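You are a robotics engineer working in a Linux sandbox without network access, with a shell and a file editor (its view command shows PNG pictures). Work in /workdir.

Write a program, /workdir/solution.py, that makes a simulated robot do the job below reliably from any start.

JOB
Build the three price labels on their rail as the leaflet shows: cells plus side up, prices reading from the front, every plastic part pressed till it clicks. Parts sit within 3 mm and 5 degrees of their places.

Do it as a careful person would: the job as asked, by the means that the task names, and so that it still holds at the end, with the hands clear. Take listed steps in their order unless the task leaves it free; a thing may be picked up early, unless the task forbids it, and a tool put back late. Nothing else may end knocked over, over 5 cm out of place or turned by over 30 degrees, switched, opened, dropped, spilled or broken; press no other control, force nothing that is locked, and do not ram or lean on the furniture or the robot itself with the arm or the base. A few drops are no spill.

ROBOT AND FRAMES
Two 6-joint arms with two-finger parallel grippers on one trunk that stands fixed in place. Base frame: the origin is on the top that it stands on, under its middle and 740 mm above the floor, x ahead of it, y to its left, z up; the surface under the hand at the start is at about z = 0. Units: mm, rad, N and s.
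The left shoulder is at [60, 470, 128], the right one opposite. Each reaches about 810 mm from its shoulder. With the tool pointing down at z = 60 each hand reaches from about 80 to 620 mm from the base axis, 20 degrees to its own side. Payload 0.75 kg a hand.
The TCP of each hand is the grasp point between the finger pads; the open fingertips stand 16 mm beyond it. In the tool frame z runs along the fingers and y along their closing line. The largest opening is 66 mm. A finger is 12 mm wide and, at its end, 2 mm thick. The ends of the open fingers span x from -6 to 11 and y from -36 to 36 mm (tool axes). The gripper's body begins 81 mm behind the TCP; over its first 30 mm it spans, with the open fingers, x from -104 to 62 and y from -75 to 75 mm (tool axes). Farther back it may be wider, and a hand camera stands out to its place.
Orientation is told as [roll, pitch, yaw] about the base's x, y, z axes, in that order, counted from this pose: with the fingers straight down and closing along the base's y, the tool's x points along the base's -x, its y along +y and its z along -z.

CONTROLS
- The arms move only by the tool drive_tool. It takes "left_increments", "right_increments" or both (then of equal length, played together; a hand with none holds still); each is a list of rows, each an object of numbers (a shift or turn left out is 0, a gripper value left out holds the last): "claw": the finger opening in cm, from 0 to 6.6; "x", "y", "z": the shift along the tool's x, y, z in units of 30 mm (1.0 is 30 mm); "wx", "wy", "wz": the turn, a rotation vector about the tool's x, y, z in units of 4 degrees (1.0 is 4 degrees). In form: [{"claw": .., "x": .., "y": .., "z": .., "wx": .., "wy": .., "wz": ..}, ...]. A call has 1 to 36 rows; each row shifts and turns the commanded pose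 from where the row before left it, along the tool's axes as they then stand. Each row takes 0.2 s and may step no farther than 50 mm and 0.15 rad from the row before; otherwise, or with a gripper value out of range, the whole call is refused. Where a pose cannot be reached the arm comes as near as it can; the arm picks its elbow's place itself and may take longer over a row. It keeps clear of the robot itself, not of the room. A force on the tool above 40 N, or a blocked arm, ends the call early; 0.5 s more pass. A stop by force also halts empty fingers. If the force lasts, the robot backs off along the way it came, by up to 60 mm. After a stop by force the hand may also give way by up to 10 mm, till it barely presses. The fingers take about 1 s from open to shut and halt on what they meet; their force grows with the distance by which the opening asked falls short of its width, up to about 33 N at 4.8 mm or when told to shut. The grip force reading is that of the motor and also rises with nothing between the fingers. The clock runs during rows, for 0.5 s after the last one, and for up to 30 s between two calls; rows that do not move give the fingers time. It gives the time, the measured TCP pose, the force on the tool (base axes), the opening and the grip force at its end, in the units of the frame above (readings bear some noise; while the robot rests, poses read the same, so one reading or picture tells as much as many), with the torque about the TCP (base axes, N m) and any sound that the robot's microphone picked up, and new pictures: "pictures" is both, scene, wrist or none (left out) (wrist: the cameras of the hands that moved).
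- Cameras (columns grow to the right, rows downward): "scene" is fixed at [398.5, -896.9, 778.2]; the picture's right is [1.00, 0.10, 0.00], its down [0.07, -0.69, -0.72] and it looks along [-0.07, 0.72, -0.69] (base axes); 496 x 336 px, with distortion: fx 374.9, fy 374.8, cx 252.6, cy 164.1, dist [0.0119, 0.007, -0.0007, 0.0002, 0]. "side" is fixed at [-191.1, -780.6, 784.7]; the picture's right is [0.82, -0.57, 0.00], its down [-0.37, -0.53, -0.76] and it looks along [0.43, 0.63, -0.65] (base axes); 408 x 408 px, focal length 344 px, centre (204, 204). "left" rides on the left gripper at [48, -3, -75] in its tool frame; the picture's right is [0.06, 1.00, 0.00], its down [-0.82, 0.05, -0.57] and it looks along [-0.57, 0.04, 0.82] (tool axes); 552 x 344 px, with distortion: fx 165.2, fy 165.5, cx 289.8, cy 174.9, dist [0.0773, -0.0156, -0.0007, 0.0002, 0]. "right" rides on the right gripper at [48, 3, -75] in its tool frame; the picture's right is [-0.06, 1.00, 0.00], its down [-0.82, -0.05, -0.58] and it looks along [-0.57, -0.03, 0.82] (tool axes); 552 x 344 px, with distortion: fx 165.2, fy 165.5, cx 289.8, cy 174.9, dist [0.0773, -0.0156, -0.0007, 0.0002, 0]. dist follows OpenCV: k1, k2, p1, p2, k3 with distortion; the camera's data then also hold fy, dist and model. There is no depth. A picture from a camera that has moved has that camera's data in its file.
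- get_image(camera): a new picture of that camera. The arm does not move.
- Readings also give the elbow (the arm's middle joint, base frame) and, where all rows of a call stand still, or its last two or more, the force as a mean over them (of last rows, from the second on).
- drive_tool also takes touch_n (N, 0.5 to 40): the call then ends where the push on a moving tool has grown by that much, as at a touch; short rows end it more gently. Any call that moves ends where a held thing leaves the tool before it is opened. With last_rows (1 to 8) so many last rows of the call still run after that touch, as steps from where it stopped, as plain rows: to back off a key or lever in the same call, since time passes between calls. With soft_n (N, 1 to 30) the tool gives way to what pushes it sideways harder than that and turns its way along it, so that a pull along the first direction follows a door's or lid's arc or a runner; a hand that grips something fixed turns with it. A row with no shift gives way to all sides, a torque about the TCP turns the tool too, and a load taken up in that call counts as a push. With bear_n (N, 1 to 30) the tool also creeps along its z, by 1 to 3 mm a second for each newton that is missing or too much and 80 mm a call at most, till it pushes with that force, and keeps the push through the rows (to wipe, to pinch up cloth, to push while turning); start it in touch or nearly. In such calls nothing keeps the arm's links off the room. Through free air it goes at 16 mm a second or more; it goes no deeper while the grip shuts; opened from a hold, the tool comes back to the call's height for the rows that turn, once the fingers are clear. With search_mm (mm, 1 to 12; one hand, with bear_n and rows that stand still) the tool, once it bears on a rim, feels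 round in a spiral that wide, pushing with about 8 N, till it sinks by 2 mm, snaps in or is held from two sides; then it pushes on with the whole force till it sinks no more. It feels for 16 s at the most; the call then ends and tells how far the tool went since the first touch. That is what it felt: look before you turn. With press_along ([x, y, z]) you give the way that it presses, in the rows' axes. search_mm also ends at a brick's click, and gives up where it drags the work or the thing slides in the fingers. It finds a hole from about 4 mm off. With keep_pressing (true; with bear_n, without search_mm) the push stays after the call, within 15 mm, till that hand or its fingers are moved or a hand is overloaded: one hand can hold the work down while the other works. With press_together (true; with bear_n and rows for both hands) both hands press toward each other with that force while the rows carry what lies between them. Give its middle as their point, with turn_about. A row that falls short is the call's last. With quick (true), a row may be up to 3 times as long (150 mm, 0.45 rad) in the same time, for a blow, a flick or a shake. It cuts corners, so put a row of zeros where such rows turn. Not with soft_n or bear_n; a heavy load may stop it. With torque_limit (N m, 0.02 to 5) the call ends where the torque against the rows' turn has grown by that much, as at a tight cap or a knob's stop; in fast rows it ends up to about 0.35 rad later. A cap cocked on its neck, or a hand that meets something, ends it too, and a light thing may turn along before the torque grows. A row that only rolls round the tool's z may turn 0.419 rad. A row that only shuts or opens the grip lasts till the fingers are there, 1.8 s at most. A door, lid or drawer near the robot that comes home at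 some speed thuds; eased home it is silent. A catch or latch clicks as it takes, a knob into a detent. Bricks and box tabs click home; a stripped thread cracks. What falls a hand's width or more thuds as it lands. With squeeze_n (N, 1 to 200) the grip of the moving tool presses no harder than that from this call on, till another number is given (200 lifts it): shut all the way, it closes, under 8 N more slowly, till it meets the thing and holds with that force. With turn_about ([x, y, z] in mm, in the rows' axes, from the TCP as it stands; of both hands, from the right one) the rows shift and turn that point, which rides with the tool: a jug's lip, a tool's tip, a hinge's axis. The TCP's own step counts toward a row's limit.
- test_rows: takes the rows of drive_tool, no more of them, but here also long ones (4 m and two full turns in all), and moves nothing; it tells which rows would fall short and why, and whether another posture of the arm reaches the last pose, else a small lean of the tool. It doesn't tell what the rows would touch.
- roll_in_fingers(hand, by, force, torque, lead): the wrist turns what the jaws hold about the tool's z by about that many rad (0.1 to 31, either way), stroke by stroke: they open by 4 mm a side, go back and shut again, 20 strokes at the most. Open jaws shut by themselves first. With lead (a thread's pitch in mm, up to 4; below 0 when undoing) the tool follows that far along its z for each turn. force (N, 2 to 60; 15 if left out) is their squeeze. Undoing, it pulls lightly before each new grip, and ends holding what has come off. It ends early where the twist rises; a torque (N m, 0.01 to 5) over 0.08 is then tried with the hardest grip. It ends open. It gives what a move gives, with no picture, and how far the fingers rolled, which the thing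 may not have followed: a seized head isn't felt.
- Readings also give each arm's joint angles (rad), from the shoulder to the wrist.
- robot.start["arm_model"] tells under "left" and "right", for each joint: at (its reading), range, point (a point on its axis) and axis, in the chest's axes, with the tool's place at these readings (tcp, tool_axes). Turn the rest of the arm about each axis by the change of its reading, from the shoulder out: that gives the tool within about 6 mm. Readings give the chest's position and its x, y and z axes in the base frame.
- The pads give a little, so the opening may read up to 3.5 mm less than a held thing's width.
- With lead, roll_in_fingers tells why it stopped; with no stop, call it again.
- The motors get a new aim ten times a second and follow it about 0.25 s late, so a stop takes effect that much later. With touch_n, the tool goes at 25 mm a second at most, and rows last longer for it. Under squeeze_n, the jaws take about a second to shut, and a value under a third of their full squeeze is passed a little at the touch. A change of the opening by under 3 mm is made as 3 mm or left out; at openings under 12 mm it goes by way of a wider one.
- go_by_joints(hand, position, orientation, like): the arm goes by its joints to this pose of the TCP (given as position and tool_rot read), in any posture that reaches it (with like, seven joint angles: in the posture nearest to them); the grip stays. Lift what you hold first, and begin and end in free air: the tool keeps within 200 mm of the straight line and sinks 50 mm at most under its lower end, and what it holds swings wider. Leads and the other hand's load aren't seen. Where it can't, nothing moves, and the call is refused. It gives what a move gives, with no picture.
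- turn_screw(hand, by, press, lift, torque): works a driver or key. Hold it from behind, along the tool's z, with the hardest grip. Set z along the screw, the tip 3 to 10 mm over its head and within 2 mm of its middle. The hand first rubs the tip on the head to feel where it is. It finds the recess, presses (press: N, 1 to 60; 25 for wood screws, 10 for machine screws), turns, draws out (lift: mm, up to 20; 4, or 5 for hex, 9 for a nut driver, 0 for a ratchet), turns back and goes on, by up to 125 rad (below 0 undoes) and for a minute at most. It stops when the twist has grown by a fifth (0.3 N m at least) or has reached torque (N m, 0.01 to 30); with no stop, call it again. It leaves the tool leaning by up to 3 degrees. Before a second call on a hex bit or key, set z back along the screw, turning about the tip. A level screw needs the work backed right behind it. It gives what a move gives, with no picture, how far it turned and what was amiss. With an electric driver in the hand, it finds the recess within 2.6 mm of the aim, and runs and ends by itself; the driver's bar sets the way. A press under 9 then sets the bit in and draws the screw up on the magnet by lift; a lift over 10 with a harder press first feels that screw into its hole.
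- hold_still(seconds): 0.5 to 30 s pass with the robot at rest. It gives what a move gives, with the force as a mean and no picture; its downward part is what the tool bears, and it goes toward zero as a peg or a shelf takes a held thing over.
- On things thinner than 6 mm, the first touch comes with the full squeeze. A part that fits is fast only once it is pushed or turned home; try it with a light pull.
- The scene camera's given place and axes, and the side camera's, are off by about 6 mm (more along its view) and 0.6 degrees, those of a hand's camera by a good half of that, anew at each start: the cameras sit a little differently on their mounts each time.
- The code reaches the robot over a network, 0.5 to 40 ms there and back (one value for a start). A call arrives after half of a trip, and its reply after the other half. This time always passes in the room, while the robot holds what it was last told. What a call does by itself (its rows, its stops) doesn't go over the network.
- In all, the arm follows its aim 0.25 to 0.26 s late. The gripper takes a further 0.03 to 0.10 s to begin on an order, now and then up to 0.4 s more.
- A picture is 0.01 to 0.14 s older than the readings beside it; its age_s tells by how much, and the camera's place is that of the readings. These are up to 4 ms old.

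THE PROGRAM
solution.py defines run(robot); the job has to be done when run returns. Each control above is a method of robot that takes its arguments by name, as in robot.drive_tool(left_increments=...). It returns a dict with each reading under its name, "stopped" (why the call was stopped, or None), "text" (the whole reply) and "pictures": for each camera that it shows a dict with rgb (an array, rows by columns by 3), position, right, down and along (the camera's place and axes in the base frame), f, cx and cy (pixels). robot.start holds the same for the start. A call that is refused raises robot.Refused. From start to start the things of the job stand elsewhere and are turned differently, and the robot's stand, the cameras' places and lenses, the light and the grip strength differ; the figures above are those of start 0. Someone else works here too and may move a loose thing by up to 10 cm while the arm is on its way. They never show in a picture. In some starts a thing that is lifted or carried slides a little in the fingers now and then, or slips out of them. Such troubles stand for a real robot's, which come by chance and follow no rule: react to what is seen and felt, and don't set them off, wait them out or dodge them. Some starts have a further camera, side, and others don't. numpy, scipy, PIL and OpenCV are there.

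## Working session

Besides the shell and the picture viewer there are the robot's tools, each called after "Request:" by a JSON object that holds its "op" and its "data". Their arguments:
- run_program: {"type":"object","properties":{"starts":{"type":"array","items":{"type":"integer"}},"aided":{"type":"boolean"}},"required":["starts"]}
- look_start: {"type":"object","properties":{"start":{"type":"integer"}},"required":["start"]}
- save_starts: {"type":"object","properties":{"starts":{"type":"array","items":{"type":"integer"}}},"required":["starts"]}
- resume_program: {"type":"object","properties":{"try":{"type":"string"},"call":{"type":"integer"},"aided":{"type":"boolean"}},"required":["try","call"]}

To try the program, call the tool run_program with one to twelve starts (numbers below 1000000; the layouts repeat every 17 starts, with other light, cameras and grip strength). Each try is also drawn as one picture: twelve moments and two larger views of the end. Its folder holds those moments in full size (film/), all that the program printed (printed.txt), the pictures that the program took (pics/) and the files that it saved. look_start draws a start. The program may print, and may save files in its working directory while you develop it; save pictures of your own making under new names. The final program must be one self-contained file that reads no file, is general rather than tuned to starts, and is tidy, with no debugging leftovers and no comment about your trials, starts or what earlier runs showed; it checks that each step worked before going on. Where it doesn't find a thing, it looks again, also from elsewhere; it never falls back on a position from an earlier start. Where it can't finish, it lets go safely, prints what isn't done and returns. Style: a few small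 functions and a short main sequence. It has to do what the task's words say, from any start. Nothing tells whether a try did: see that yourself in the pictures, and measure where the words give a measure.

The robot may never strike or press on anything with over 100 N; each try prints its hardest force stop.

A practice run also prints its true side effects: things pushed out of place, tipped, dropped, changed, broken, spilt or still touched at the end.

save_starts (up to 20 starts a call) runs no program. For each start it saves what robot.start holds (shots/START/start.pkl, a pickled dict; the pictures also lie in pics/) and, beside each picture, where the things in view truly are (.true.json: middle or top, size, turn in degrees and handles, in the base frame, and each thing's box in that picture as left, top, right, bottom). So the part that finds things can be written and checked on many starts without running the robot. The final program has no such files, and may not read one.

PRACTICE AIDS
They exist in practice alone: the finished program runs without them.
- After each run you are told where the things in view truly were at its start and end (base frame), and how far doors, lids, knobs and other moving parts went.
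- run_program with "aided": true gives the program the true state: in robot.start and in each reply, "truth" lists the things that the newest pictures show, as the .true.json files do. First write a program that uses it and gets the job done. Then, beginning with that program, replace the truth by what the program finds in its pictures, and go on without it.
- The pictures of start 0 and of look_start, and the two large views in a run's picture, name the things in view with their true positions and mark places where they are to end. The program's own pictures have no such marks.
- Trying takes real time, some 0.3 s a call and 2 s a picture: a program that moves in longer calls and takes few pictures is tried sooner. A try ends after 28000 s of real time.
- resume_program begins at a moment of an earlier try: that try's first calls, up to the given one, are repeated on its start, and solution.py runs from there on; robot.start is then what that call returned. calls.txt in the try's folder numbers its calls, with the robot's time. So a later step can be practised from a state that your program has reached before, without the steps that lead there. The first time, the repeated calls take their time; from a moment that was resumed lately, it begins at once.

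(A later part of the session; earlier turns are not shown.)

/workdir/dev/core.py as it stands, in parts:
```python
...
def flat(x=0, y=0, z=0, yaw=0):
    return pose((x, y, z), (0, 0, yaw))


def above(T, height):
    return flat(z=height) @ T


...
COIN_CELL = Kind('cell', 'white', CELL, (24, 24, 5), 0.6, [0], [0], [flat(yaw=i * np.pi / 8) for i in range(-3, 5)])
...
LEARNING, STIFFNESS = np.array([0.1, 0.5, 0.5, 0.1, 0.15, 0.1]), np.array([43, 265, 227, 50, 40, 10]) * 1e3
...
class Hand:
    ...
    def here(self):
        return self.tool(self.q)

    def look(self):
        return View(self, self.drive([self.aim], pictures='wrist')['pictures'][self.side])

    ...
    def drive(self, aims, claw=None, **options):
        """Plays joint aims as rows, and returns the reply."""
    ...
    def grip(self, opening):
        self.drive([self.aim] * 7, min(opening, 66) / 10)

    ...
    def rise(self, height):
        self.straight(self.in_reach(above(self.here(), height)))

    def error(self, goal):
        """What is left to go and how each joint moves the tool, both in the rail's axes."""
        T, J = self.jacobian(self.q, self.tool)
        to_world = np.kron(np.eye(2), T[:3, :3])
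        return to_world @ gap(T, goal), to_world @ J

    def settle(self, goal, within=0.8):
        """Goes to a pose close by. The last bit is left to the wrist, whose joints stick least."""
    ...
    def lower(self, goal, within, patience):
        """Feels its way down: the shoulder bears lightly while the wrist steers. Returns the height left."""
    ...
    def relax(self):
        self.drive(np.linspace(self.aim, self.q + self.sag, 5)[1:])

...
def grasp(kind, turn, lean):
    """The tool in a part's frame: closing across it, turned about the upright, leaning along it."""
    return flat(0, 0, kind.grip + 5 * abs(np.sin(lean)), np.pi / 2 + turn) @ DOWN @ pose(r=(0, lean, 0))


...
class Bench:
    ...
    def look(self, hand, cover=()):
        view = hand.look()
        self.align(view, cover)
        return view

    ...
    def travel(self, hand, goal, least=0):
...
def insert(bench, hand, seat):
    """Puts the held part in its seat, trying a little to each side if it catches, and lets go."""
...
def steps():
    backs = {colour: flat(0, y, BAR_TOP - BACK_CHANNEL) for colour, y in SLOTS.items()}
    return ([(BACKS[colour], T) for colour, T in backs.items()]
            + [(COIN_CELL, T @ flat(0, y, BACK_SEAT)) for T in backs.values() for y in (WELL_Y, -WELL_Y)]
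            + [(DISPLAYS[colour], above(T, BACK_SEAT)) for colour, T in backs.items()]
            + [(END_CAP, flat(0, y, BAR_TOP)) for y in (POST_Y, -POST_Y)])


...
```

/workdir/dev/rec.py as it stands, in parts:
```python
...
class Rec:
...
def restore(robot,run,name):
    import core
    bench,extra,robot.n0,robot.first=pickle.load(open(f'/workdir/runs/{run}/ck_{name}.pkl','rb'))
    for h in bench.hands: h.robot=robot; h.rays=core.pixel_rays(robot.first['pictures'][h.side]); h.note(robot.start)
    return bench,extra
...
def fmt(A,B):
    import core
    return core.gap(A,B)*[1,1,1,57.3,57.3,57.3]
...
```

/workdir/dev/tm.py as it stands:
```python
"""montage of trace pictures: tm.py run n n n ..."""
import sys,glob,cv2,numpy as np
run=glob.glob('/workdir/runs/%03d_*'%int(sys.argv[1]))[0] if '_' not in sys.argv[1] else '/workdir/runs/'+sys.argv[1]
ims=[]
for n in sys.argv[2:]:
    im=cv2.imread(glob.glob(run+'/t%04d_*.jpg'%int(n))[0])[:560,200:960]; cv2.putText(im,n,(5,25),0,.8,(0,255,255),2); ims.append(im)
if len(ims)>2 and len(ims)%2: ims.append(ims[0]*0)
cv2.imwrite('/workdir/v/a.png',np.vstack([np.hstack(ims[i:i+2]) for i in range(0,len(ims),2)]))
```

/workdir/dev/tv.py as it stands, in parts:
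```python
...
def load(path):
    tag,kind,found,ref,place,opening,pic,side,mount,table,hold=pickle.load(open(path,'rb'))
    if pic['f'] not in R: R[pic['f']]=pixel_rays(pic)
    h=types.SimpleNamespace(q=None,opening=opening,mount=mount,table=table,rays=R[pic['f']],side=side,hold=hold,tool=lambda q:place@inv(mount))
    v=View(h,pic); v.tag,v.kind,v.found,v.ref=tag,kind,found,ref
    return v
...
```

```bash
cd /workdir; cat dev/jl.py; python dev/tm.py 033_start27 586 596 645 650 761 882; python - <<'EOF'
import pickle,numpy as np
np.set_printoptions(precision=2,suppress=True,linewidth=200)
s,log=pickle.load(open('/workdir/runs/033_start27/log.pkl','rb'))
for i in range(570,640):
    n,kw,r=log[i]
    if n=='test_rows': continue
    rows=kw.get('right_increments',[])
    d=np.sum([[x[k] for k in 'xyz'] for x in rows],0)*30 if rows else 0
    c=[x for x in r.get('truth',[]) if 'coin' in x['name']]
    p=np.array(r['right_position'])
    c=min(c,key=lambda x:np.hypot(*(np.array(x['centre'][:2])-p[:2]))) if c else None
    print(i+1,n[:5],len(rows),np.round(d,1),p,r['right_force'],r['right_grip_width'],(c['centre'],c['tilt'],c['foot_top_z']) if c else '')
EOF
```

```text
"""joint-level log: jl.py run a b side [offset]"""
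import pickle,sys,numpy as np
sys.path.insert(0,'/workdir/dev')
from core import *
import off
def series(run,s,first=None):
    st,log=pickle.load(open(f'/workdir/runs/{run}/log.pkl','rb'))
    if 'arm_model' not in st or s not in st.get('pictures',{}): st=pickle.load(open(f'/workdir/runs/{first}/log.pkl','rb'))[0]
    h=Hand(off.Fake(st),s); h.errors[:]=0; cmd=None; out=[]
    for i,(n,kw,r) in enumerate(log,1):
        if n=='test_rows': continue
        h.note(r)
        if n=='go_by_joints' and kw['hand']==s:
            cmd=pose(kw['position'],Rotation.from_euler('xyz',kw['orientation']).as_rotvec())@inv(DOWN); aim=h.q
        elif cmd is not None and s+'_increments' in kw:
            for w in kw[s+'_increments']: cmd=cmd@pose([w[k]*30 for k in 'xyz'],[w['w'+k]*np.radians(4) for k in 'xyz'])
        else: continue
        aim=h.solve(cmd@TIPS,h.q.copy())[0]
        for _ in range(3):
            T,J=h.jacobian(aim,h.tcp); aim=aim+np.linalg.solve(J,gap(T,cmd))
        out.append((i,len(kw.get(s+'_increments',[])),aim,h.q.copy(),np.array(r[s+'_position']),np.array(r[s+'_force']),np.array(r[s+'_joint angles'])))
    return out
if __name__=='__main__':
    run,a,b,s=sys.argv[1],int(sys.argv[2]),int(sys.argv[3]),sys.argv[4]; o=int(sys.argv[5]) if len(sys.argv)>5 else 0
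    S=[x for x in series(run,s,'021_start0') if a<=x[0]+o<=b]; q0=S[0][3]
    np.set_printoptions(precision=1,suppress=True,linewidth=200,floatmode='fixed',sign=' ')
    for i,n,aim,q,p,f,_ in S: print(i+o,n,'aim',((aim-q0)*1e3)[[0,1,2,4]],'q',((q-q0)*1e3)[[0,1,2,4]],p,f)
571 drive 1 [0. 0. 0.] [211.5 -69.8  57.6] [0.1, 1.4, 0.5] 66.0 ([208.0, -68.0, 19.0], 0, [16.0, 21.0])
572 drive 7 [0. 0. 0.] [211.3 -70.6  57.8] [-1.1, -3.3, -0.5] 40.0 ([208.0, -68.0, 19.0], 0, [16.0, 21.0])
573 drive 5 [ 1.2 -0.1 18.4] [211.1 -70.9  36.7] [0.6, 2.2, -0.8] 40.0 ([208.0, -68.0, 19.0], 0, [16.0, 21.0])
574 drive 4 [ 0.4  0.5 -1.1] [210.8 -71.9  37.3] [0.9, 2.1, -1.2] 40.0 ([208.0, -68.0, 19.0], 0, [16.0, 21.0])
575 drive 4 [ 0.1 -0.  -0.8] [210.5 -72.8  37.5] [-0.1, 0.6, -0.9] 40.0 ([208.0, -68.0, 19.0], 0, [16.0, 21.0])
576 drive 4 [-0.2 -0.1 -0.9] [211.1 -71.8  38.3] [1.4, 3.2, -1.1] 40.0 ([208.0, -68.0, 19.0], 0, [16.0, 21.0])
577 drive 2 [0.9 0.2 4.1] [210.8 -72.6  38.5] [-0.9, -2.4, -0.1] 40.0 ([208.0, -68.0, 19.0], 0, [16.0, 21.0])
578 drive 2 [ 0.  -0.   1.5] [210.9 -72.   38.4] [-0.8, -0.9, 0.0] 40.0 ([208.0, -68.0, 19.0], 0, [16.0, 21.0])
579 drive 2 [0.3 0.  1.5] [210.5 -72.5  37.5] [-1.1, -3.2, 0.7] 40.0 ([208.0, -68.0, 19.0], 0, [16.0, 21.0])
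580 drive 2 [ 0.1 -0.2  1.5] [210.5 -72.5  36.9] [-1.7, -2.8, 1.2] 40.0 ([208.0, -68.0, 19.0], 0, [16.0, 21.0])
581 drive 2 [ 0.1 -0.2  1.5] [210.6 -72.6  35.4] [-1.0, -2.9, 0.5] 40.0 ([208.0, -68.0, 19.0], 0, [16.0, 21.0])
582 drive 2 [-0.  -0.1  1.5] [210.8 -72.1  34. ] [-1.0, -1.6, 1.3] 40.0 ([208.0, -68.0, 19.0], 0, [16.0, 21.0])
583 drive 2 [ 0.2 -0.1  1.5] [210.7 -74.   30.9] [-1.0, -5.1, 0.9] 40.0 ([208.0, -68.0, 19.0], 0, [16.0, 21.0])
584 drive 7 [-0. -0.  0.] [210.8 -74.   30.8] [-1.8, -4.3, -0.9] 22.9 ([207.0, -68.0, 19.0], 0, [16.0, 21.0])
585 drive 7 [  1.    1.1 -45.5] [210.2 -73.1  70.5] [0.1, 2.0, -0.1] 22.9 ([207.0, -68.0, 58.0], 0, [56.0, 61.0])
586 drive 1 [0. 0. 0.] [210.3 -73.1  70.6] [0.5, 1.8, -0.9] 22.9 ([207.0, -68.0, 58.0], 0, [56.0, 61.0])
587 go_by 0 0 [210.4 -73.   70.6] [0.3, 1.7, -1.2] 22.9 ([207.0, -68.0, 58.0], 0, [56.0, 61.0])
589 drive 9 [ -79.6 -118.8   -6.2] [335.    2.1  71.5] [3.6, 5.6, 1.1] 22.9 ([332.0, 7.0, 59.0], 2, [56.0, 62.0])
590 drive 1 [0. 0. 0.] [334.9   2.1  71.5] [3.6, 5.9, 1.3] 22.9 ([332.0, 7.0, 59.0], 2, [56.0, 62.0])
591 drive 5 [ 3.1 -0.1 15. ] [330.9  -0.4  52.1] [0.0, -0.3, -0.8] 22.9 ([328.0, 7.0, 40.0], 11, [34.0, 46.0])
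592 drive 4 [-1.  -0.4 -1.9] [331.9   0.2  57.4] [1.7, 1.5, -0.1] 22.9 ([329.0, 7.0, 46.0], 11, [40.0, 51.0])
593 drive 4 [-0.5 -0.4  0.7] [331.6  -0.7  57.7] [-3.4, -5.2, -1.0] 22.9 ([328.0, 7.0, 46.0], 11, [40.0, 51.0])
594 drive 4 [-0.3 -0.3  1. ] [334.8   1.4  56.9] [2.8, 4.0, 1.2] 22.9 ([332.0, 9.0, 45.0], 12, [39.0, 51.0])
595 drive 2 [ 0.3  0.7 -0.5] [332.8   1.6  57. ] [1.1, 2.4, 0.4] 22.9 ([329.0, 9.0, 45.0], 11, [39.0, 51.0])
596 drive 1 [-0.  0.  0.] [332.8   1.5  57. ] [2.1, 1.7, 0.3] 22.9 ([329.0, 9.0, 45.0], 11, [39.0, 51.0])
597 drive 4 [ 0.3 -0.6  1.9] [333.    0.6  55.2] [-1.8, -2.9, -0.5] 22.9 ([330.0, 8.0, 43.0], 10, [38.0, 49.0])
598 drive 2 [-0.3 -0.  -0.1] [333.4   2.2  55.2] [3.3, 5.1, 0.2] 22.9 ([330.0, 9.0, 43.0], 10, [38.0, 49.0])
599 drive 2 [0.7 0.1 0.2] [333.    1.6  55.1] [0.4, 0.9, 0.5] 22.9 ([330.0, 9.0, 43.0], 10, [37.0, 48.0])
600 drive 2 [ 1.2 -0.   4.1] [332.7  -0.8  52.9] [-3.4, -5.3, -0.2] 22.9 ([329.0, 6.0, 41.0], 9, [36.0, 46.0])
601 drive 2 [-0.9 -0.2  0.5] [331.9  -0.4  53.1] [-2.8, -2.8, -0.7] 22.9 ([328.0, 7.0, 41.0], 10, [36.0, 46.0])
602 drive 2 [-0.7 -0.6  0.5] [332.7   0.3  53.3] [-3.4, -4.9, 0.6] 22.9 ([329.0, 7.0, 41.0], 10, [36.0, 47.0])
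603 drive 2 [-0.4 -0.2  0.5] [332.9   0.5  53.4] [-3.1, -6.2, -0.2] 22.9 ([330.0, 8.0, 41.0], 10, [36.0, 47.0])
604 drive 2 [-0.1 -0.1  1.5] [333.5   0.9  51.9] [-4.3, -7.2, 0.6] 22.9 ([330.0, 8.0, 40.0], 10, [34.0, 45.0])
605 drive 2 [0.1 0.2 1.5] [333.7   1.6  50.6] [-3.8, -6.2, 0.5] 22.9 ([330.0, 9.0, 39.0], 10, [33.0, 44.0])
606 drive 2 [0.5 0.2 1.5] [334.4   2.8  50.8] [-1.2, -1.9, 0.4] 22.9 ([331.0, 10.0, 39.0], 10, [33.0, 44.0])
607 drive 2 [0.9 0.6 0.5] [334.4   2.7  50.6] [-1.6, -2.7, 0.3] 22.9 ([331.0, 10.0, 39.0], 10, [33.0, 44.0])
608 drive 2 [0.8 0.6 0.5] [333.3   2.3  49.7] [0.8, 1.2, 1.4] 22.9 ([330.0, 9.0, 38.0], 10, [32.0, 43.0])
609 drive 2 [0.6 0.  0.5] [332.    1.7  48.8] [-0.8, -2.2, 0.6] 22.9 ([329.0, 8.0, 37.0], 10, [31.0, 42.0])
610 drive 2 [ 0.3 -0.6  0.5] [333.    0.9  48.3] [-0.9, -1.6, 1.3] 22.9 ([330.0, 8.0, 36.0], 9, [31.0, 42.0])
611 drive 2 [ 0.1 -0.1  1.5] [333.1   1.3  48.2] [-0.1, 2.0, 2.0] 22.9 ([330.0, 8.0, 36.0], 10, [31.0, 42.0])
612 drive 2 [ 0.3 -0.1  1.5] [333.2   1.5  46.6] [-0.2, -1.4, 0.7] 22.9 ([330.0, 8.0, 34.0], 10, [29.0, 40.0])
613 drive 2 [ 0.4 -0.   1.5] [332.8   1.1  45.5] [-3.7, -6.5, 2.6] 22.9 ([329.0, 8.0, 33.0], 9, [28.0, 39.0])
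614 drive 2 [ 0.1 -0.2  1.5] [332.8   1.   45.4] [-1.5, -0.8, 4.9] 22.9 ([329.0, 8.0, 33.0], 9, [28.0, 38.0])
615 drive 2 [ 0.1 -0.2  1.5] [333.    1.5  45.4] [0.0, -1.0, 5.4] 22.9 ([329.0, 9.0, 33.0], 10, [28.0, 39.0])
616 drive 2 [ 0.3 -0.1  1.5] [333.    1.5  45.4] [-3.6, -6.3, 4.8] 22.9 ([329.0, 9.0, 33.0], 10, [28.0, 38.0])
617 drive 2 [ 0.3 -0.1  1.5] [333.4   2.2  45.4] [-5.4, -7.4, 8.0] 22.9 ([330.0, 9.0, 33.0], 10, [28.0, 38.0])
618 drive 2 [0.6 0.  1.2] [334.    3.   45.3] [0.6, 0.5, 9.7] 22.9 ([330.0, 10.0, 33.0], 10, [28.0, 39.0])
619 drive 4 [ -5.1  -0.3 -13.4] [334.    3.1  45.4] [-0.3, -0.3, 0.7] 22.9 ([330.0, 10.0, 33.0], 10, [28.0, 39.0])
620 drive 6 [10.4  0.7  8.2] [333.1  -0.8  45.5] [0.0, 1.1, 2.3] 22.9 ([330.0, 6.0, 33.0], 9, [28.0, 38.0])
621 drive 3 [2.2 0.7 4.5] [333.2  -0.9  45.4] [3.0, 5.0, 7.7] 22.9 ([330.0, 6.0, 33.0], 9, [28.0, 38.0])
622 drive 3 [2.2 0.7 4.4] [333.2  -0.8  45.3] [-0.5, 1.5, 7.3] 22.9 ([330.0, 6.0, 33.0], 8, [28.0, 38.0])
623 drive 3 [2.2 0.7 4.4] [333.2  -0.8  45.3] [1.0, 2.8, 10.6] 22.9 ([330.0, 6.0, 33.0], 8, [28.0, 38.0])
624 drive 3 [2.1 0.7 4.4] [333.2  -0.8  45.3] [2.1, 5.3, 13.0] 22.9 ([330.0, 6.0, 33.0], 8, [28.0, 38.0])
625 drive 4 [-14.8  -2.9 -26.7] [333.1  -0.7  45.4] [-0.1, 0.2, 0.4] 22.9 ([330.0, 6.0, 33.0], 8, [28.0, 38.0])
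626 drive 6 [7.3 0.1 8.5] [333.2  -0.8  45.4] [-0.1, 3.3, 2.2] 22.9 ([330.0, 6.0, 33.0], 8, [28.0, 38.0])
627 drive 3 [2.1 0.8 4.5] [333.2  -0.8  45.3] [-0.6, 1.5, 3.3] 22.9 ([330.0, 6.0, 33.0], 8, [28.0, 38.0])
628 drive 3 [2.1 0.8 4.5] [333.2  -0.8  45.2] [1.6, 5.0, 8.2] 22.9 ([330.0, 6.0, 33.0], 8, [28.0, 38.0])
629 drive 3 [2.1 0.8 4.4] [333.2  -0.8  45.1] [-0.6, 1.3, 11.3] 22.9 ([330.0, 6.0, 33.0], 8, [28.0, 38.0])
630 drive 3 [2.1 0.8 4.4] [333.3  -0.8  45.1] [1.6, 4.5, 13.9] 22.9 ([330.0, 6.0, 33.0], 8, [28.0, 38.0])
631 drive 4 [-15.2  -3.1 -26.4] [333.1  -0.7  45.2] [-1.1, 0.5, 1.2] 22.9 ([330.0, 6.0, 33.0], 8, [28.0, 38.0])
632 drive 6 [7.8 0.2 7.7] [333.3  -0.8  45.3] [-0.4, 0.0, 0.2] 22.9 ([330.0, 6.0, 33.0], 7, [28.0, 38.0])
633 drive 3 [2.  0.8 4.5] [333.3  -0.8  45.3] [2.8, 5.9, 4.3] 22.9 ([330.0, 6.0, 33.0], 7, [28.0, 38.0])
634 drive 3 [2.  0.8 4.5] [333.3  -0.8  45.1] [4.5, 9.6, 10.0] 22.9 ([330.0, 6.0, 33.0], 7, [28.0, 37.0])
635 drive 3 [2.  0.8 4.5] [333.3  -0.8  45.1] [3.4, 7.9, 9.7] 22.9 ([330.0, 6.0, 33.0], 7, [28.0, 37.0])
636 drive 3 [1.9 0.8 4.4] [333.3  -0.9  45.1] [2.5, 7.4, 12.1] 22.9 ([330.0, 6.0, 33.0], 7, [28.0, 37.0])
637 drive 4 [-15.3  -3.2 -25.8] [333.2  -0.7  45.1] [-1.6, -1.1, 0.3] 22.9 ([330.0, 6.0, 33.0], 7, [28.0, 38.0])
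638 drive 6 [8.6 0.4 8.4] [333.2  -0.8  45.3] [1.2, 2.9, 0.3] 22.9 ([330.0, 6.0, 33.0], 7, [28.0, 38.0])
639 drive 3 [1.9 0.8 4.5] [333.2  -0.8  45.3] [2.1, 5.8, 2.5] 22.9 ([330.0, 6.0, 33.0], 7, [28.0, 38.0])
640 drive 3 [1.9 0.8 4.5] [333.2  -0.9  45.3] [4.3, 10.3, 6.2] 22.9 ([330.0, 6.0, 33.0], 7, [28.0, 38.0])
```

View /workdir/v/a.png

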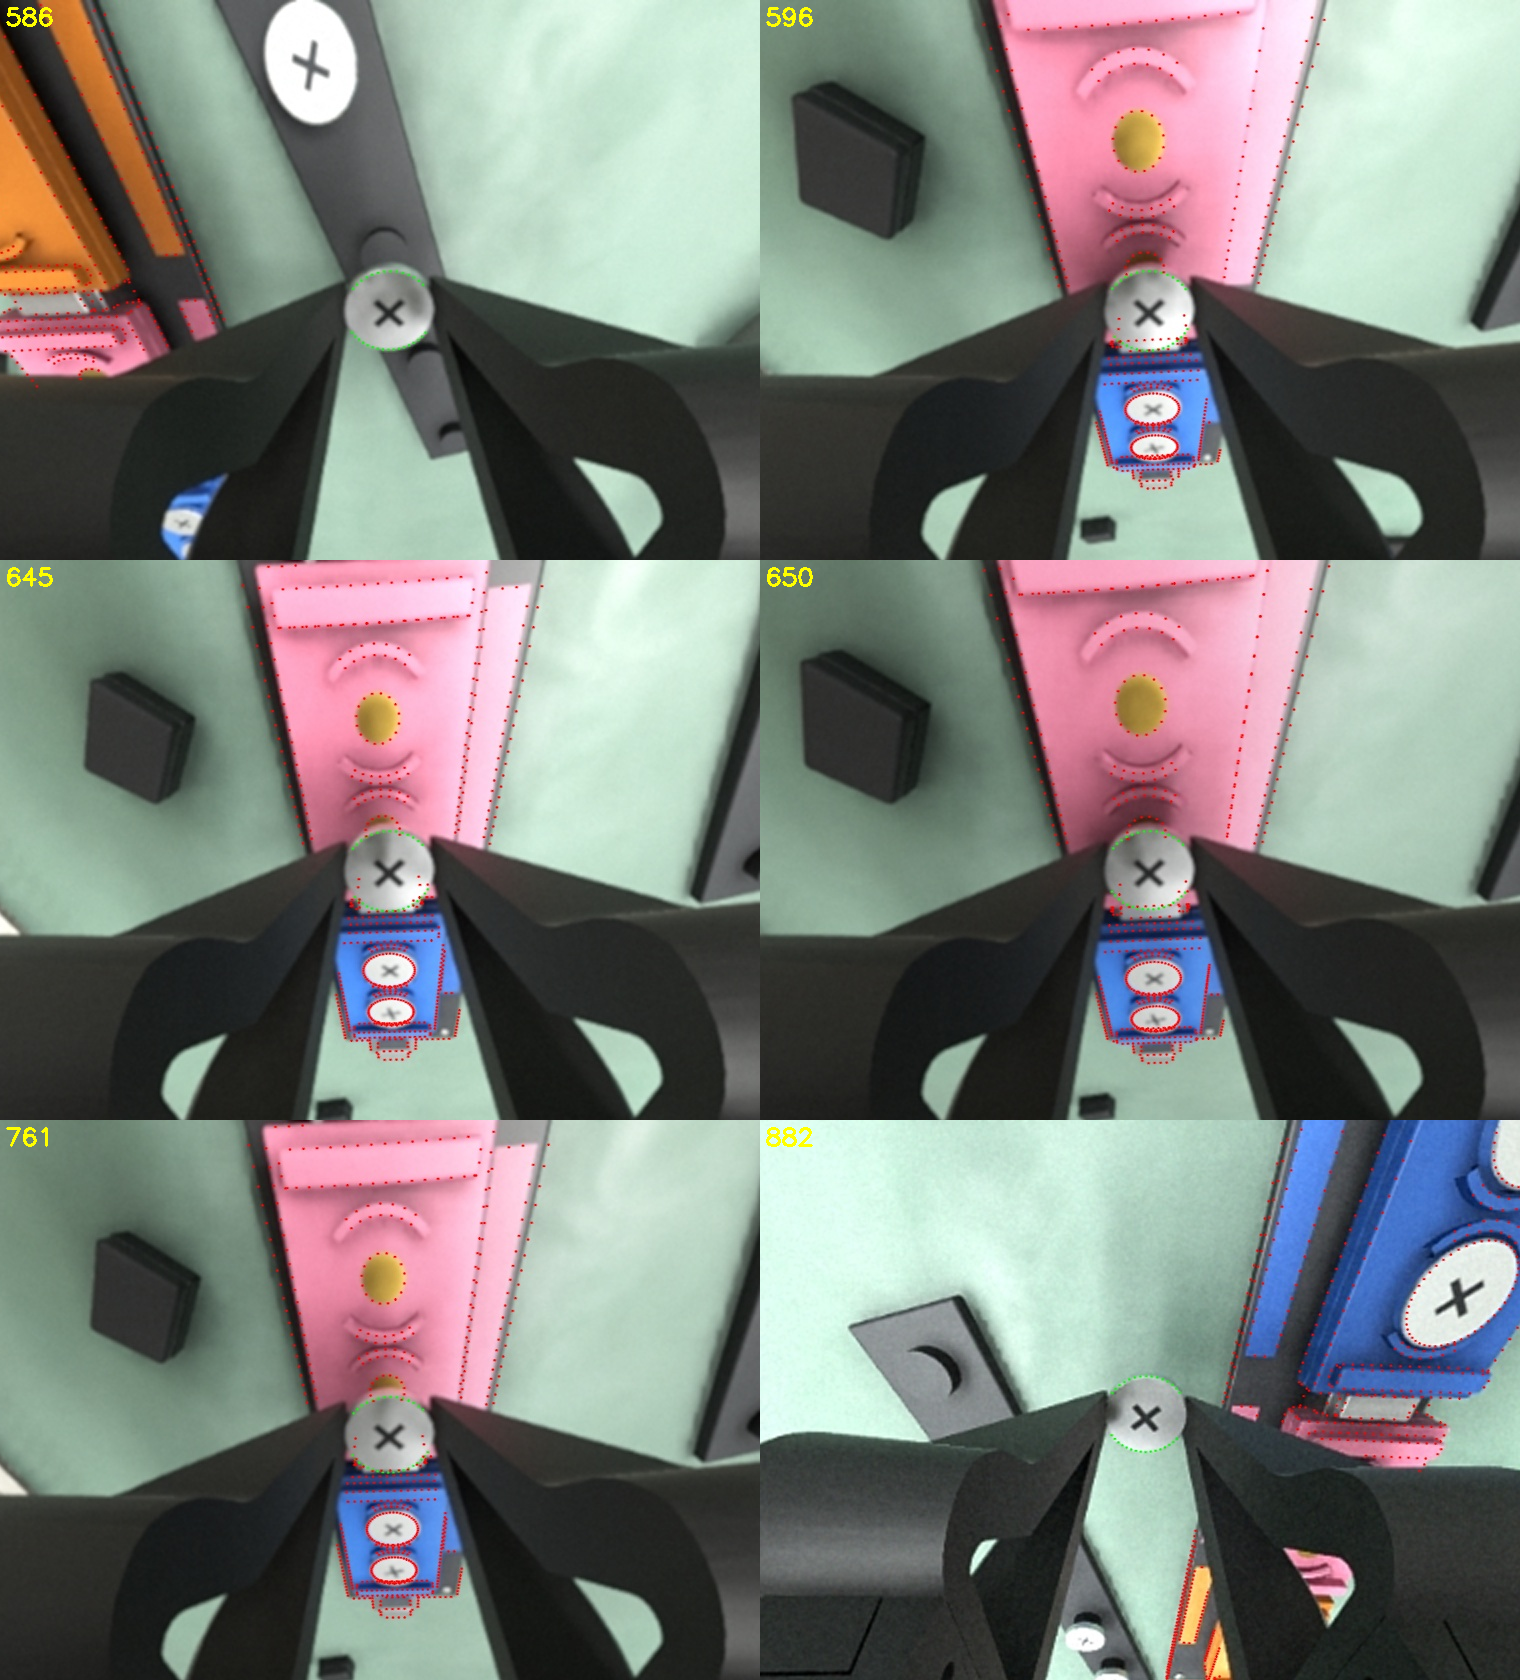

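```bash
cd /workdir
grep CHECK runs/033_start34/out.txt runs/033_start32/out.txt | head -30; cat > solution.py <<'EOF'
import sys; sys.path.insert(0,'/workdir/dev')
import core
from core import *
from rec import *
def cells(hand):
    return [(x['centre'][1],x['centre'][2],x['tilt'],x['foot_top_z']) for x in hand.reply.get('truth',[]) if 'coin' in x['name'] and x['centre'][2]>25]
def run(robot):
    R=Rec(robot); bench=restore(R,'033_start34','s5')[0]
    hand=bench.active
    for _,seat in steps()[3:5][::-1]:
        hold=flat(z=5)@grasp(COIN_CELL._replace(grip=0),0,0)
        if hand.side=='left': hold=flat(yaw=np.pi)@hold
        hand.grip(0)
        bench.travel(hand,above(seat@hold,20))
        bench.look(hand); print(cells(hand))
        hand.settle(above(seat@hold,6))
        print('left',hand.lower(seat@hold,-3,0),cells(hand))
        start, give = hand.aim, -hand.error(hand.here())[1][2] / STIFFNESS
        for f in range(3,28,3):
            hand.drive([start+give*f]*3); print(f,fmt(seat@hold,hand.here())[:3],hand.reply[hand.side+'_force'],cells(hand),hand.reply.get('heard'))
        hand.relax(); hand.rise(30); bench.look(hand); print(cells(hand))
EOF
```

```text
runs/033_start34/out.txt:CHECKPOINT survey1 81
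runs/033_start34/out.txt:CHECKPOINT s1 148
runs/033_start34/out.txt:CHECKPOINT s2 213
runs/033_start34/out.txt:CHECKPOINT s3 275
runs/033_start34/out.txt:CHECKPOINT s4 342
runs/033_start34/out.txt:CHECKPOINT s5 405
runs/033_start34/out.txt:CHECKPOINT s6 757
runs/033_start34/out.txt:CHECKPOINT s7 816
runs/033_start34/out.txt:CHECKPOINT s8 885
runs/033_start34/out.txt:CHECKPOINT s9 941
runs/033_start34/out.txt:CHECKPOINT s10 989
runs/033_start34/out.txt:CHECKPOINT s11 1042
runs/033_start34/out.txt:CHECKPOINT s12 1093
runs/033_start34/out.txt:CHECKPOINT s13 1148
runs/033_start34/out.txt:CHECKPOINT s14 1198
runs/033_start32/out.txt:CHECKPOINT survey1 81
runs/033_start32/out.txt:CHECKPOINT s1 138
runs/033_start32/out.txt:CHECKPOINT s2 206
runs/033_start32/out.txt:CHECKPOINT s3 311
runs/033_start32/out.txt:CHECKPOINT s4 381
runs/033_start32/out.txt:CHECKPOINT s5 447
runs/033_start32/out.txt:CHECKPOINT s6 511
runs/033_start32/out.txt:CHECKPOINT s7 740
```

Request:
{"op": "resume_program", "data": {"try": "033_start34", "call": 405, "aided": true}}

```text
start 34: the program ran to its end; ended at 586 s after 77 calls; force stops 0; side effects: none; picture: runs/034_start34/film.png
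truly, at the start (base frame, mm): coin cell middle [250.0, 18.0, 19.0], turned -94.0 degrees; coin cell middle [247.0, -38.0, 19.0], turned -69.0 degrees; coin cell middle [243.0, -94.0, 19.0], turned -69.0 degrees; coin cell middle [239.0, -150.0, 19.0], turned -44.0 degrees; coin cell middle [236.0, -206.0, 19.0], turned -44.0 degrees; coin cell middle [232.0, -262.0, 19.0], turned -19.0 degrees; blue label back middle [130.0, 102.0, 9.0], turned -127.0 degrees; blue price display middle [547.0, -460.0, 6.0], turned -169.0 degrees; pink label back middle [453.0, 68.0, 9.0], turned 15.0 degrees; pink price display middle [462.0, -181.0, 6.0], turned -144.0 degrees; orange label back middle [259.0, 148.0, 9.0], turned 112.0 degrees; orange price display middle [293.0, -373.0, 6.0], turned 179.0 degrees; black end cap middle [434.0, 222.0, 9.0], turned 145.0 degrees; black end cap middle [438.0, -303.0, 9.0], turned -175.0 degrees; cell holder middle [241.0, -122.0, 8.0], turned -94.0 degrees; price rail leaflet middle [630.0, -122.0, 133.0], turned -90.0 degrees
truly, at the end (base frame, mm): coin cell middle [330.0, 7.0, 31.0], turned -96.0 degrees; coin cell middle [330.0, -26.0, 31.0], turned -68.0 degrees; coin cell middle [243.0, -94.0, 19.0], turned -69.0 degrees; coin cell middle [239.0, -150.0, 19.0], turned -44.0 degrees; coin cell middle [236.0, -206.0, 19.0], turned -44.0 degrees; coin cell middle [232.0, -262.0, 19.0], turned -19.0 degrees; blue label back middle [330.0, -10.0, 24.0], turned 90.0 degrees; blue price display middle [547.0, -460.0, 6.0], turned -169.0 degrees; pink label back middle [330.0, -110.0, 24.0], turned -90.0 degrees; pink price display middle [462.0, -181.0, 6.0], turned -144.0 degrees; orange label back middle [330.0, -210.0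, 24.0], turned 90.0 degrees; orange price display middle [293.0, -373.0, 6.0], turned 179.0 degrees; black end cap middle [434.0, 222.0, 9.0], turned 145.0 degrees; black end cap middle [438.0, -303.0, 9.0], turned -175.0 degrees; cell holder middle [241.0, -122.0, 8.0], turned -94.0 degrees; purple spout cap middle [285.0, 435.0, 7.0], turned -90.0 degrees
[(7.0, 31.0, 4, [28.0, 35.0]), (-27.0, 31.0, 3, [28.0, 35.0])]
left 0.22599157400461056 [(7.0, 31.0, 4, [28.0, 35.0]), (-26.0, 31.0, 0, [28.0, 33.0])]
3 [-0.44 -0.76 -0.24] [-2.8, -5.0, 15.8] [(7.0, 31.0, 4, [28.0, 35.0]), (-26.0, 31.0, 0, [28.0, 33.0])] None
6 [-0.54 -0.76 -0.24] [-2.0, -2.4, 19.9] [(7.0, 31.0, 4, [28.0, 35.0]), (-26.0, 31.0, 0, [28.0, 33.0])] None
9 [-0.58 -0.79 -0.21] [0.0, -1.4, 21.6] [(7.0, 31.0, 4, [28.0, 35.0]), (-26.0, 31.0, 0, [28.0, 33.0])] None
12 [-0.57 -0.78 -0.11] [-2.7, -5.3, 23.2] [(7.0, 31.0, 4, [28.0, 35.0]), (-26.0, 31.0, 0, [28.0, 33.0])] None
15 [-0.67 -0.79 -0.11] [-1.9, -3.6, 26.8] [(7.0, 31.0, 4, [28.0, 35.0]), (-26.0, 31.0, 0, [28.0, 33.0])] None
18 [-0.68 -0.89 -0.11] [-0.1, -2.1, 32.3] [(7.0, 31.0, 4, [28.0, 35.0]), (-26.0, 31.0, 0, [28.0, 33.0])] None
21 [-0.68 -0.89 -0.11] [-3.4, -4.9, 32.3] [(7.0, 31.0, 4, [28.0, 35.0]), (-26.0, 31.0, 0, [28.0, 33.0])] None
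24 [-0.68 -0.89 -0.11] [-2.8, -3.3, 36.0] [(7.0, 31.0, 4, [28.0, 35.0]), (-26.0, 31.0, 0, [28.0, 33.0])] None
27 [-0.78 -0.89 -0.01] [-2.2, -2.5, 38.0] [(7.0, 31.0, 4, [28.0, 35.0]), (-26.0, 31.0, 0, [28.0, 33.0])] None
[(7.0, 31.0, 4, [28.0, 35.0]), (-26.0, 31.0, 0, [28.0, 33.0])]
[(7.0, 31.0, 4, [28.0, 35.0]), (-26.0, 31.0, 0, [28.0, 33.0])]
left 0.780437846561689 [(7.0, 31.0, 0, [28.0, 33.0]), (-26.0, 31.0, 0, [28.0, 33.0])]
3 [ 0.08 -0.21 -0.76] [-1.7, -6.8, 11.3] [(7.0, 31.0, 0, [28.0, 33.0]), (-26.0, 31.0, 0, [28.0, 33.0])] None
6 [ 0.08 -0.31 -0.66] [-5.5, -8.6, 15.5] [(7.0, 31.0, 0, [28.0, 33.0]), (-26.0, 31.0, 0, [28.0, 33.0])] None
9 [ 0.06 -0.26 -0.65] [-2.4, -4.9, 19.0] [(7.0, 31.0, 0, [28.0, 33.0]), (-26.0, 31.0, 0, [28.0, 33.0])] None
12 [ 0.05 -0.33 -0.64] [-3.3, -6.1, 20.5] [(7.0, 31.0, 0, [28.0, 33.0]), (-26.0, 31.0, 0, [28.0, 33.0])] None
15 [-0.05 -0.33 -0.64] [-2.8, -6.4, 24.0] [(7.0, 31.0, 0, [28.0, 33.0]), (-26.0, 31.0, 0, [28.0, 33.0])] None
18 [-0.05 -0.33 -0.54] [-4.4, -8.4, 24.5] [(7.0, 31.0, 0, [28.0, 33.0]), (-26.0, 31.0, 0, [28.0, 33.0])] None
21 [-0.04 -0.33 -0.54] [-4.2, -7.8, 27.6] [(7.0, 31.0, 0, [28.0, 33.0]), (-26.0, 31.0, 0, [28.0, 33.0])] None
24 [-0.04 -0.42 -0.55] [-1.6, -4.4, 31.4] [(7.0, 31.0, 0, [28.0, 33.0]), (-26.0, 31.0, 0, [28.0, 33.0])] None
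27 [-0.04 -0.43 -0.54] [-4.8, -7.9, 34.8] [(7.0, 31.0, 0, [28.0, 33.0]), (-26.0, 31.0, 0, [28.0, 33.0])] None
[(7.0, 31.0, 0, [28.0, 33.0]), (-26.0, 31.0, 0, [28.0, 33.0])]
```

```bash
cd /workdir; f(){ echo "== $1 $2"; grep -B$3 -A$4 -m1 "$2" runs/033_start$1/out.txt | sed 's/  */ /g' | cut -c1-150; }; f 27 'something is' 5 3; f 29 'something is' 5 3; f 33 'not held well' 6 12; f 29 'no room' 3 3; f 29 'pink display: it is not' 4 4; f 24 'orange back: it is not' 4 4
```

```text
== 27 something is
 #271 sight l 1 [ 0.47 -0.28 0.26 0.17 0.06 -0.08] 0.92/257 w66.0 norail 0.00/0
 down [ 0.15 2.46 0.27 -0.94 -0.16 0.01] [-7.1, 1.4, 1.7]
 #286 hold l 1 [-0.65 0.11 0.34 0.31 -0.49 -0.19] 0.94/249 w49.0 norail 0.00/0
 #290 hold l 1 [ 0.11 -0.96 -6.83 3.56 0.02 -0.14] 0.68/182 w49.0 rail [-1.31 -3.04 0.31 -0.03 0.12 0.16] 0.89/562
 #303 hold l 1 [-0.04 -0.97 -0.35 -0.07 -0.06 -0.21] 0.69/184 w49.0 rail [ 0.49 -1.04 0.32 -0.04 -0.03 -0.05] 0.86/641
orange back: something is in the way
 plan orange back left [0. 0.3] [0. 0.] seat 4.1
 #356 sight l 1 [-1.27 -1.6 -0.89 -0.1 0.04 0.59] 0.93/258 w66.0 rail [ 1.42 -0.42 0.52 -0.02 0.17 0.13] 0.91/330
 #358 sight l 1 [-0.03 0.14 -0.18 0.13 -0.06 0.23] 0.91/252 w66.0 rail [-0.34 -0.03 -0.35 0.07 0.03 -0.01] 0.95/299
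== 29 something is
 #156 sight l 1 [-0.78 0.59 -0.17 -0.19 -0.03 0.24] 0.85/247 w65.9 rail [-0.85 0.94 -0.21 -0.16 0.41 -0.17] 0.92/171
 #158 sight l 1 [-0.23 0.3 0.03 0.14 -0.08 -0.28] 0.92/266 w65.9 norail 0.81/75
 down [ 0.5 0.16 1.04 0.61 0.06 -0.34] [-0.1, 1.2, 1.9]
 #171 hold l 1 [-0.12 -0.19 0.51 -0.01 -0.12 0.15] 0.87/238 w49.0 norail 0.82/117
 #175 hold l 1 [ 0.29 0.07 0.42 -0.07 -0.03 0.02] 0.93/254 w49.0 rail [ 0.15 -0.02 -0.39 -0.15 0.18 -0.09] 0.91/267
pink back: something is in the way
 plan pink back right [ 3.14 -0.15] [0. 0.] seat 1.0
 #231 sight r 1 [-0.75 0.71 -0.77 0.13 -0.07 0.17] 0.82/237 w65.9 rail [ 0.44 0.57 -0.3 -0.05 -0.44 -0.06] 0.86/273
 #233 sight r 1 [ 0.09 0.09 -0.08 -0.22 -0.04 -0.03] 0.86/249 w65.9 rail [-0.14 -0.13 0.34 0.07 0.11 -0. ] 0.88/192
== 33 not held well
CHECKPOINT s2 199
 plan orange back left [3.14 0. ] [28. 0.3] [-200. 175.] 15.9
 #207 sight l 1 [ 4.64 1.38 -0.59 0.26 -0.01 0.19] 0.82/246 w66.0 rail [ 0.28 0.4 1.27 -0.14 0.07 0.1 ] 0.81/240
 #209 sight l 1 [ 0.2 0.15 -0.01 -0.09 0.03 -0.13] 0.84/243 w66.0 norail 0.85/93
 down [ 1.57 0.44 0.57 -0.34 0.98 0.11] [-2.0, -0.6, 1.3]
 #220 hold l 1 [-0.34 0.62 -3.42 0.38 -0.16 0.07] 0.37/104 w55.0 rail [-0.95 0.1 -0.16 -0.06 0.19 -0.14] 0.78/129
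orange back: it is not held well
 plan orange back left [ 3.14 -0.15] [0. 0.] seat 1.8
 untracked [-0.13 -0.19 -0.18 0.02 -0.02 -0.66] 0.37 True
 #254 sight l 1 [ -7.52 -1.08 -2.05 -0.26 -0.14 -16.04] 0.37/107 w66.0 rail [0.22 0.89 0.37 0.26 0.11 0.11] 0.77/780
orange back: it is not as it was last seen
 plan orange back left [ 0. -0.15] [0. 0.] seat 2.0
 #262 sight l 1 [-1.1 0.49 1.72 0.19 0.18 0.2 ] 0.78/225 w66.0 norail 0.00/0
 #264 sight l 1 [ 0.1 0.24 0.02 0.19 0.09 -0.01] 0.78/227 w66.0 norail 0.00/0
 down [-0.11 0.71 0.1 -0.8 -0.58 0.39] [-2.1, 0.0, 1.3]
 #277 hold l 1 [-0.05 0.35 -0.15 0.18 0.02 -0.02] 0.82/225 w49.2 norail 0.00/0
 #281 hold l 1 [-0.07 0.02 -0. -0.03 0.01 0.05] 0.85/235 w49.2 norail 0.88/112
 #294 hold l 1 [-0.02 0.11 0.11 -0.01 0.03 -0.03] 0.87/238 w49.2 norail 0.84/110
 lowered 1.3 [-0.06 -0.59 1.29 -0.46 -0.46 -0.17] [-4.4, 5.4, 1.5]
== 29 no room
 plan blue display right [0. 0.] [0. 0.] seat 5.5
 untracked [ 2.69 -0.69 -0.11 -0.19 -0.09 -2.1 ] 0.64 True
 #955 sight r 1 [ 1.26 0.77 8.66 12.36 1.5 0.09] 0.64/117 w65.9 rail [ 0.96 -1.39 0.77 -0.16 -0.34 -0.14] 0.86/1205
blue display: there is no room for the fingers
 plan blue display right [0. 0.15] [-28. 0.] [-100. -175.] 11.4
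 untracked [ 0.02 -0.38 -0.02 -12.27 -1.62 -1.08] 0.5 True
 #963 sight r 1 [-0.21 0.4 0.23 -1.42 -0.32 -0.09] 0.50/102 w65.9 rail [ 0.27 -1.71 0.34 -0.27 -0.28 0.02] 0.83/1096
== 29 pink display: it is not
CHECKPOINT s10 1060
 plan pink display right [3.14 0.15] [0. 0.] seat 2.3
 untracked [ 0.38 2.92 -0.68 -0. -0.11 0.74] 0.36 False
 #1068 sight r 0 0.36/66 w65.9 norail 0.73/47
pink display: it is not as it was last seen
SURVEY {'pink display': [[23.0, -247.0, -0.0]], 'orange display': [[129.0, -109.0, 0.0]], 'end cap': [[-58.0, 404.0, 1.0], [-44.0, -402.0, 1.0]]}
CHECKPOINT survey2 1130
 plan pink display right [3.14 0.3 ] [0. 0.] seat 2.6
 #1138 sight r 1 [-0.38 -0.41 -0.22 0.02 -0.03 0.16] 1.00/182 w65.9 rail [-0.64 0.37 0.3 0.05 -0.11 0.01] 0.83/414
== 24 orange back: it is not
 plan orange back right [ 3.14 -0.15] [0. 0.] seat 2.4
 #270 sight r 1 [-0.51 -1.5 -0.17 -0.22 -0.01 0.12] 0.86/250 w66.0 rail [ 0.52 -0.84 -0.25 -0.27 -0.12 0.18] 0.76/169
 untracked [ 0.72 -9.81 0.17 0.18 0.01 0.51] 0.2 False
 #272 sight r 1 [-48.78 -65.28 -0.81 1.87 0.89 0.22] 0.20/57 w66.0 norail 0.74/26
orange back: it is not as it was last seen
 plan orange back right [ 3.14 -0.45] [0. 0.] seat 4.5
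 #280 sight r 1 [ 0.66 3.3 -0.16 -1.12 -0.81 1.17] 0.75/200 w66.0 norail 0.87/114
 #282 sight r 1 [ 0.09 0.72 0.2 -0.72 -0.17 -0.04] 0.88/255 w66.0 norail 0.95/69
 down [ 1.32 -0.67 0.4 0.24 0.44 0.31] [-1.2, -4.5, 1.5]
```

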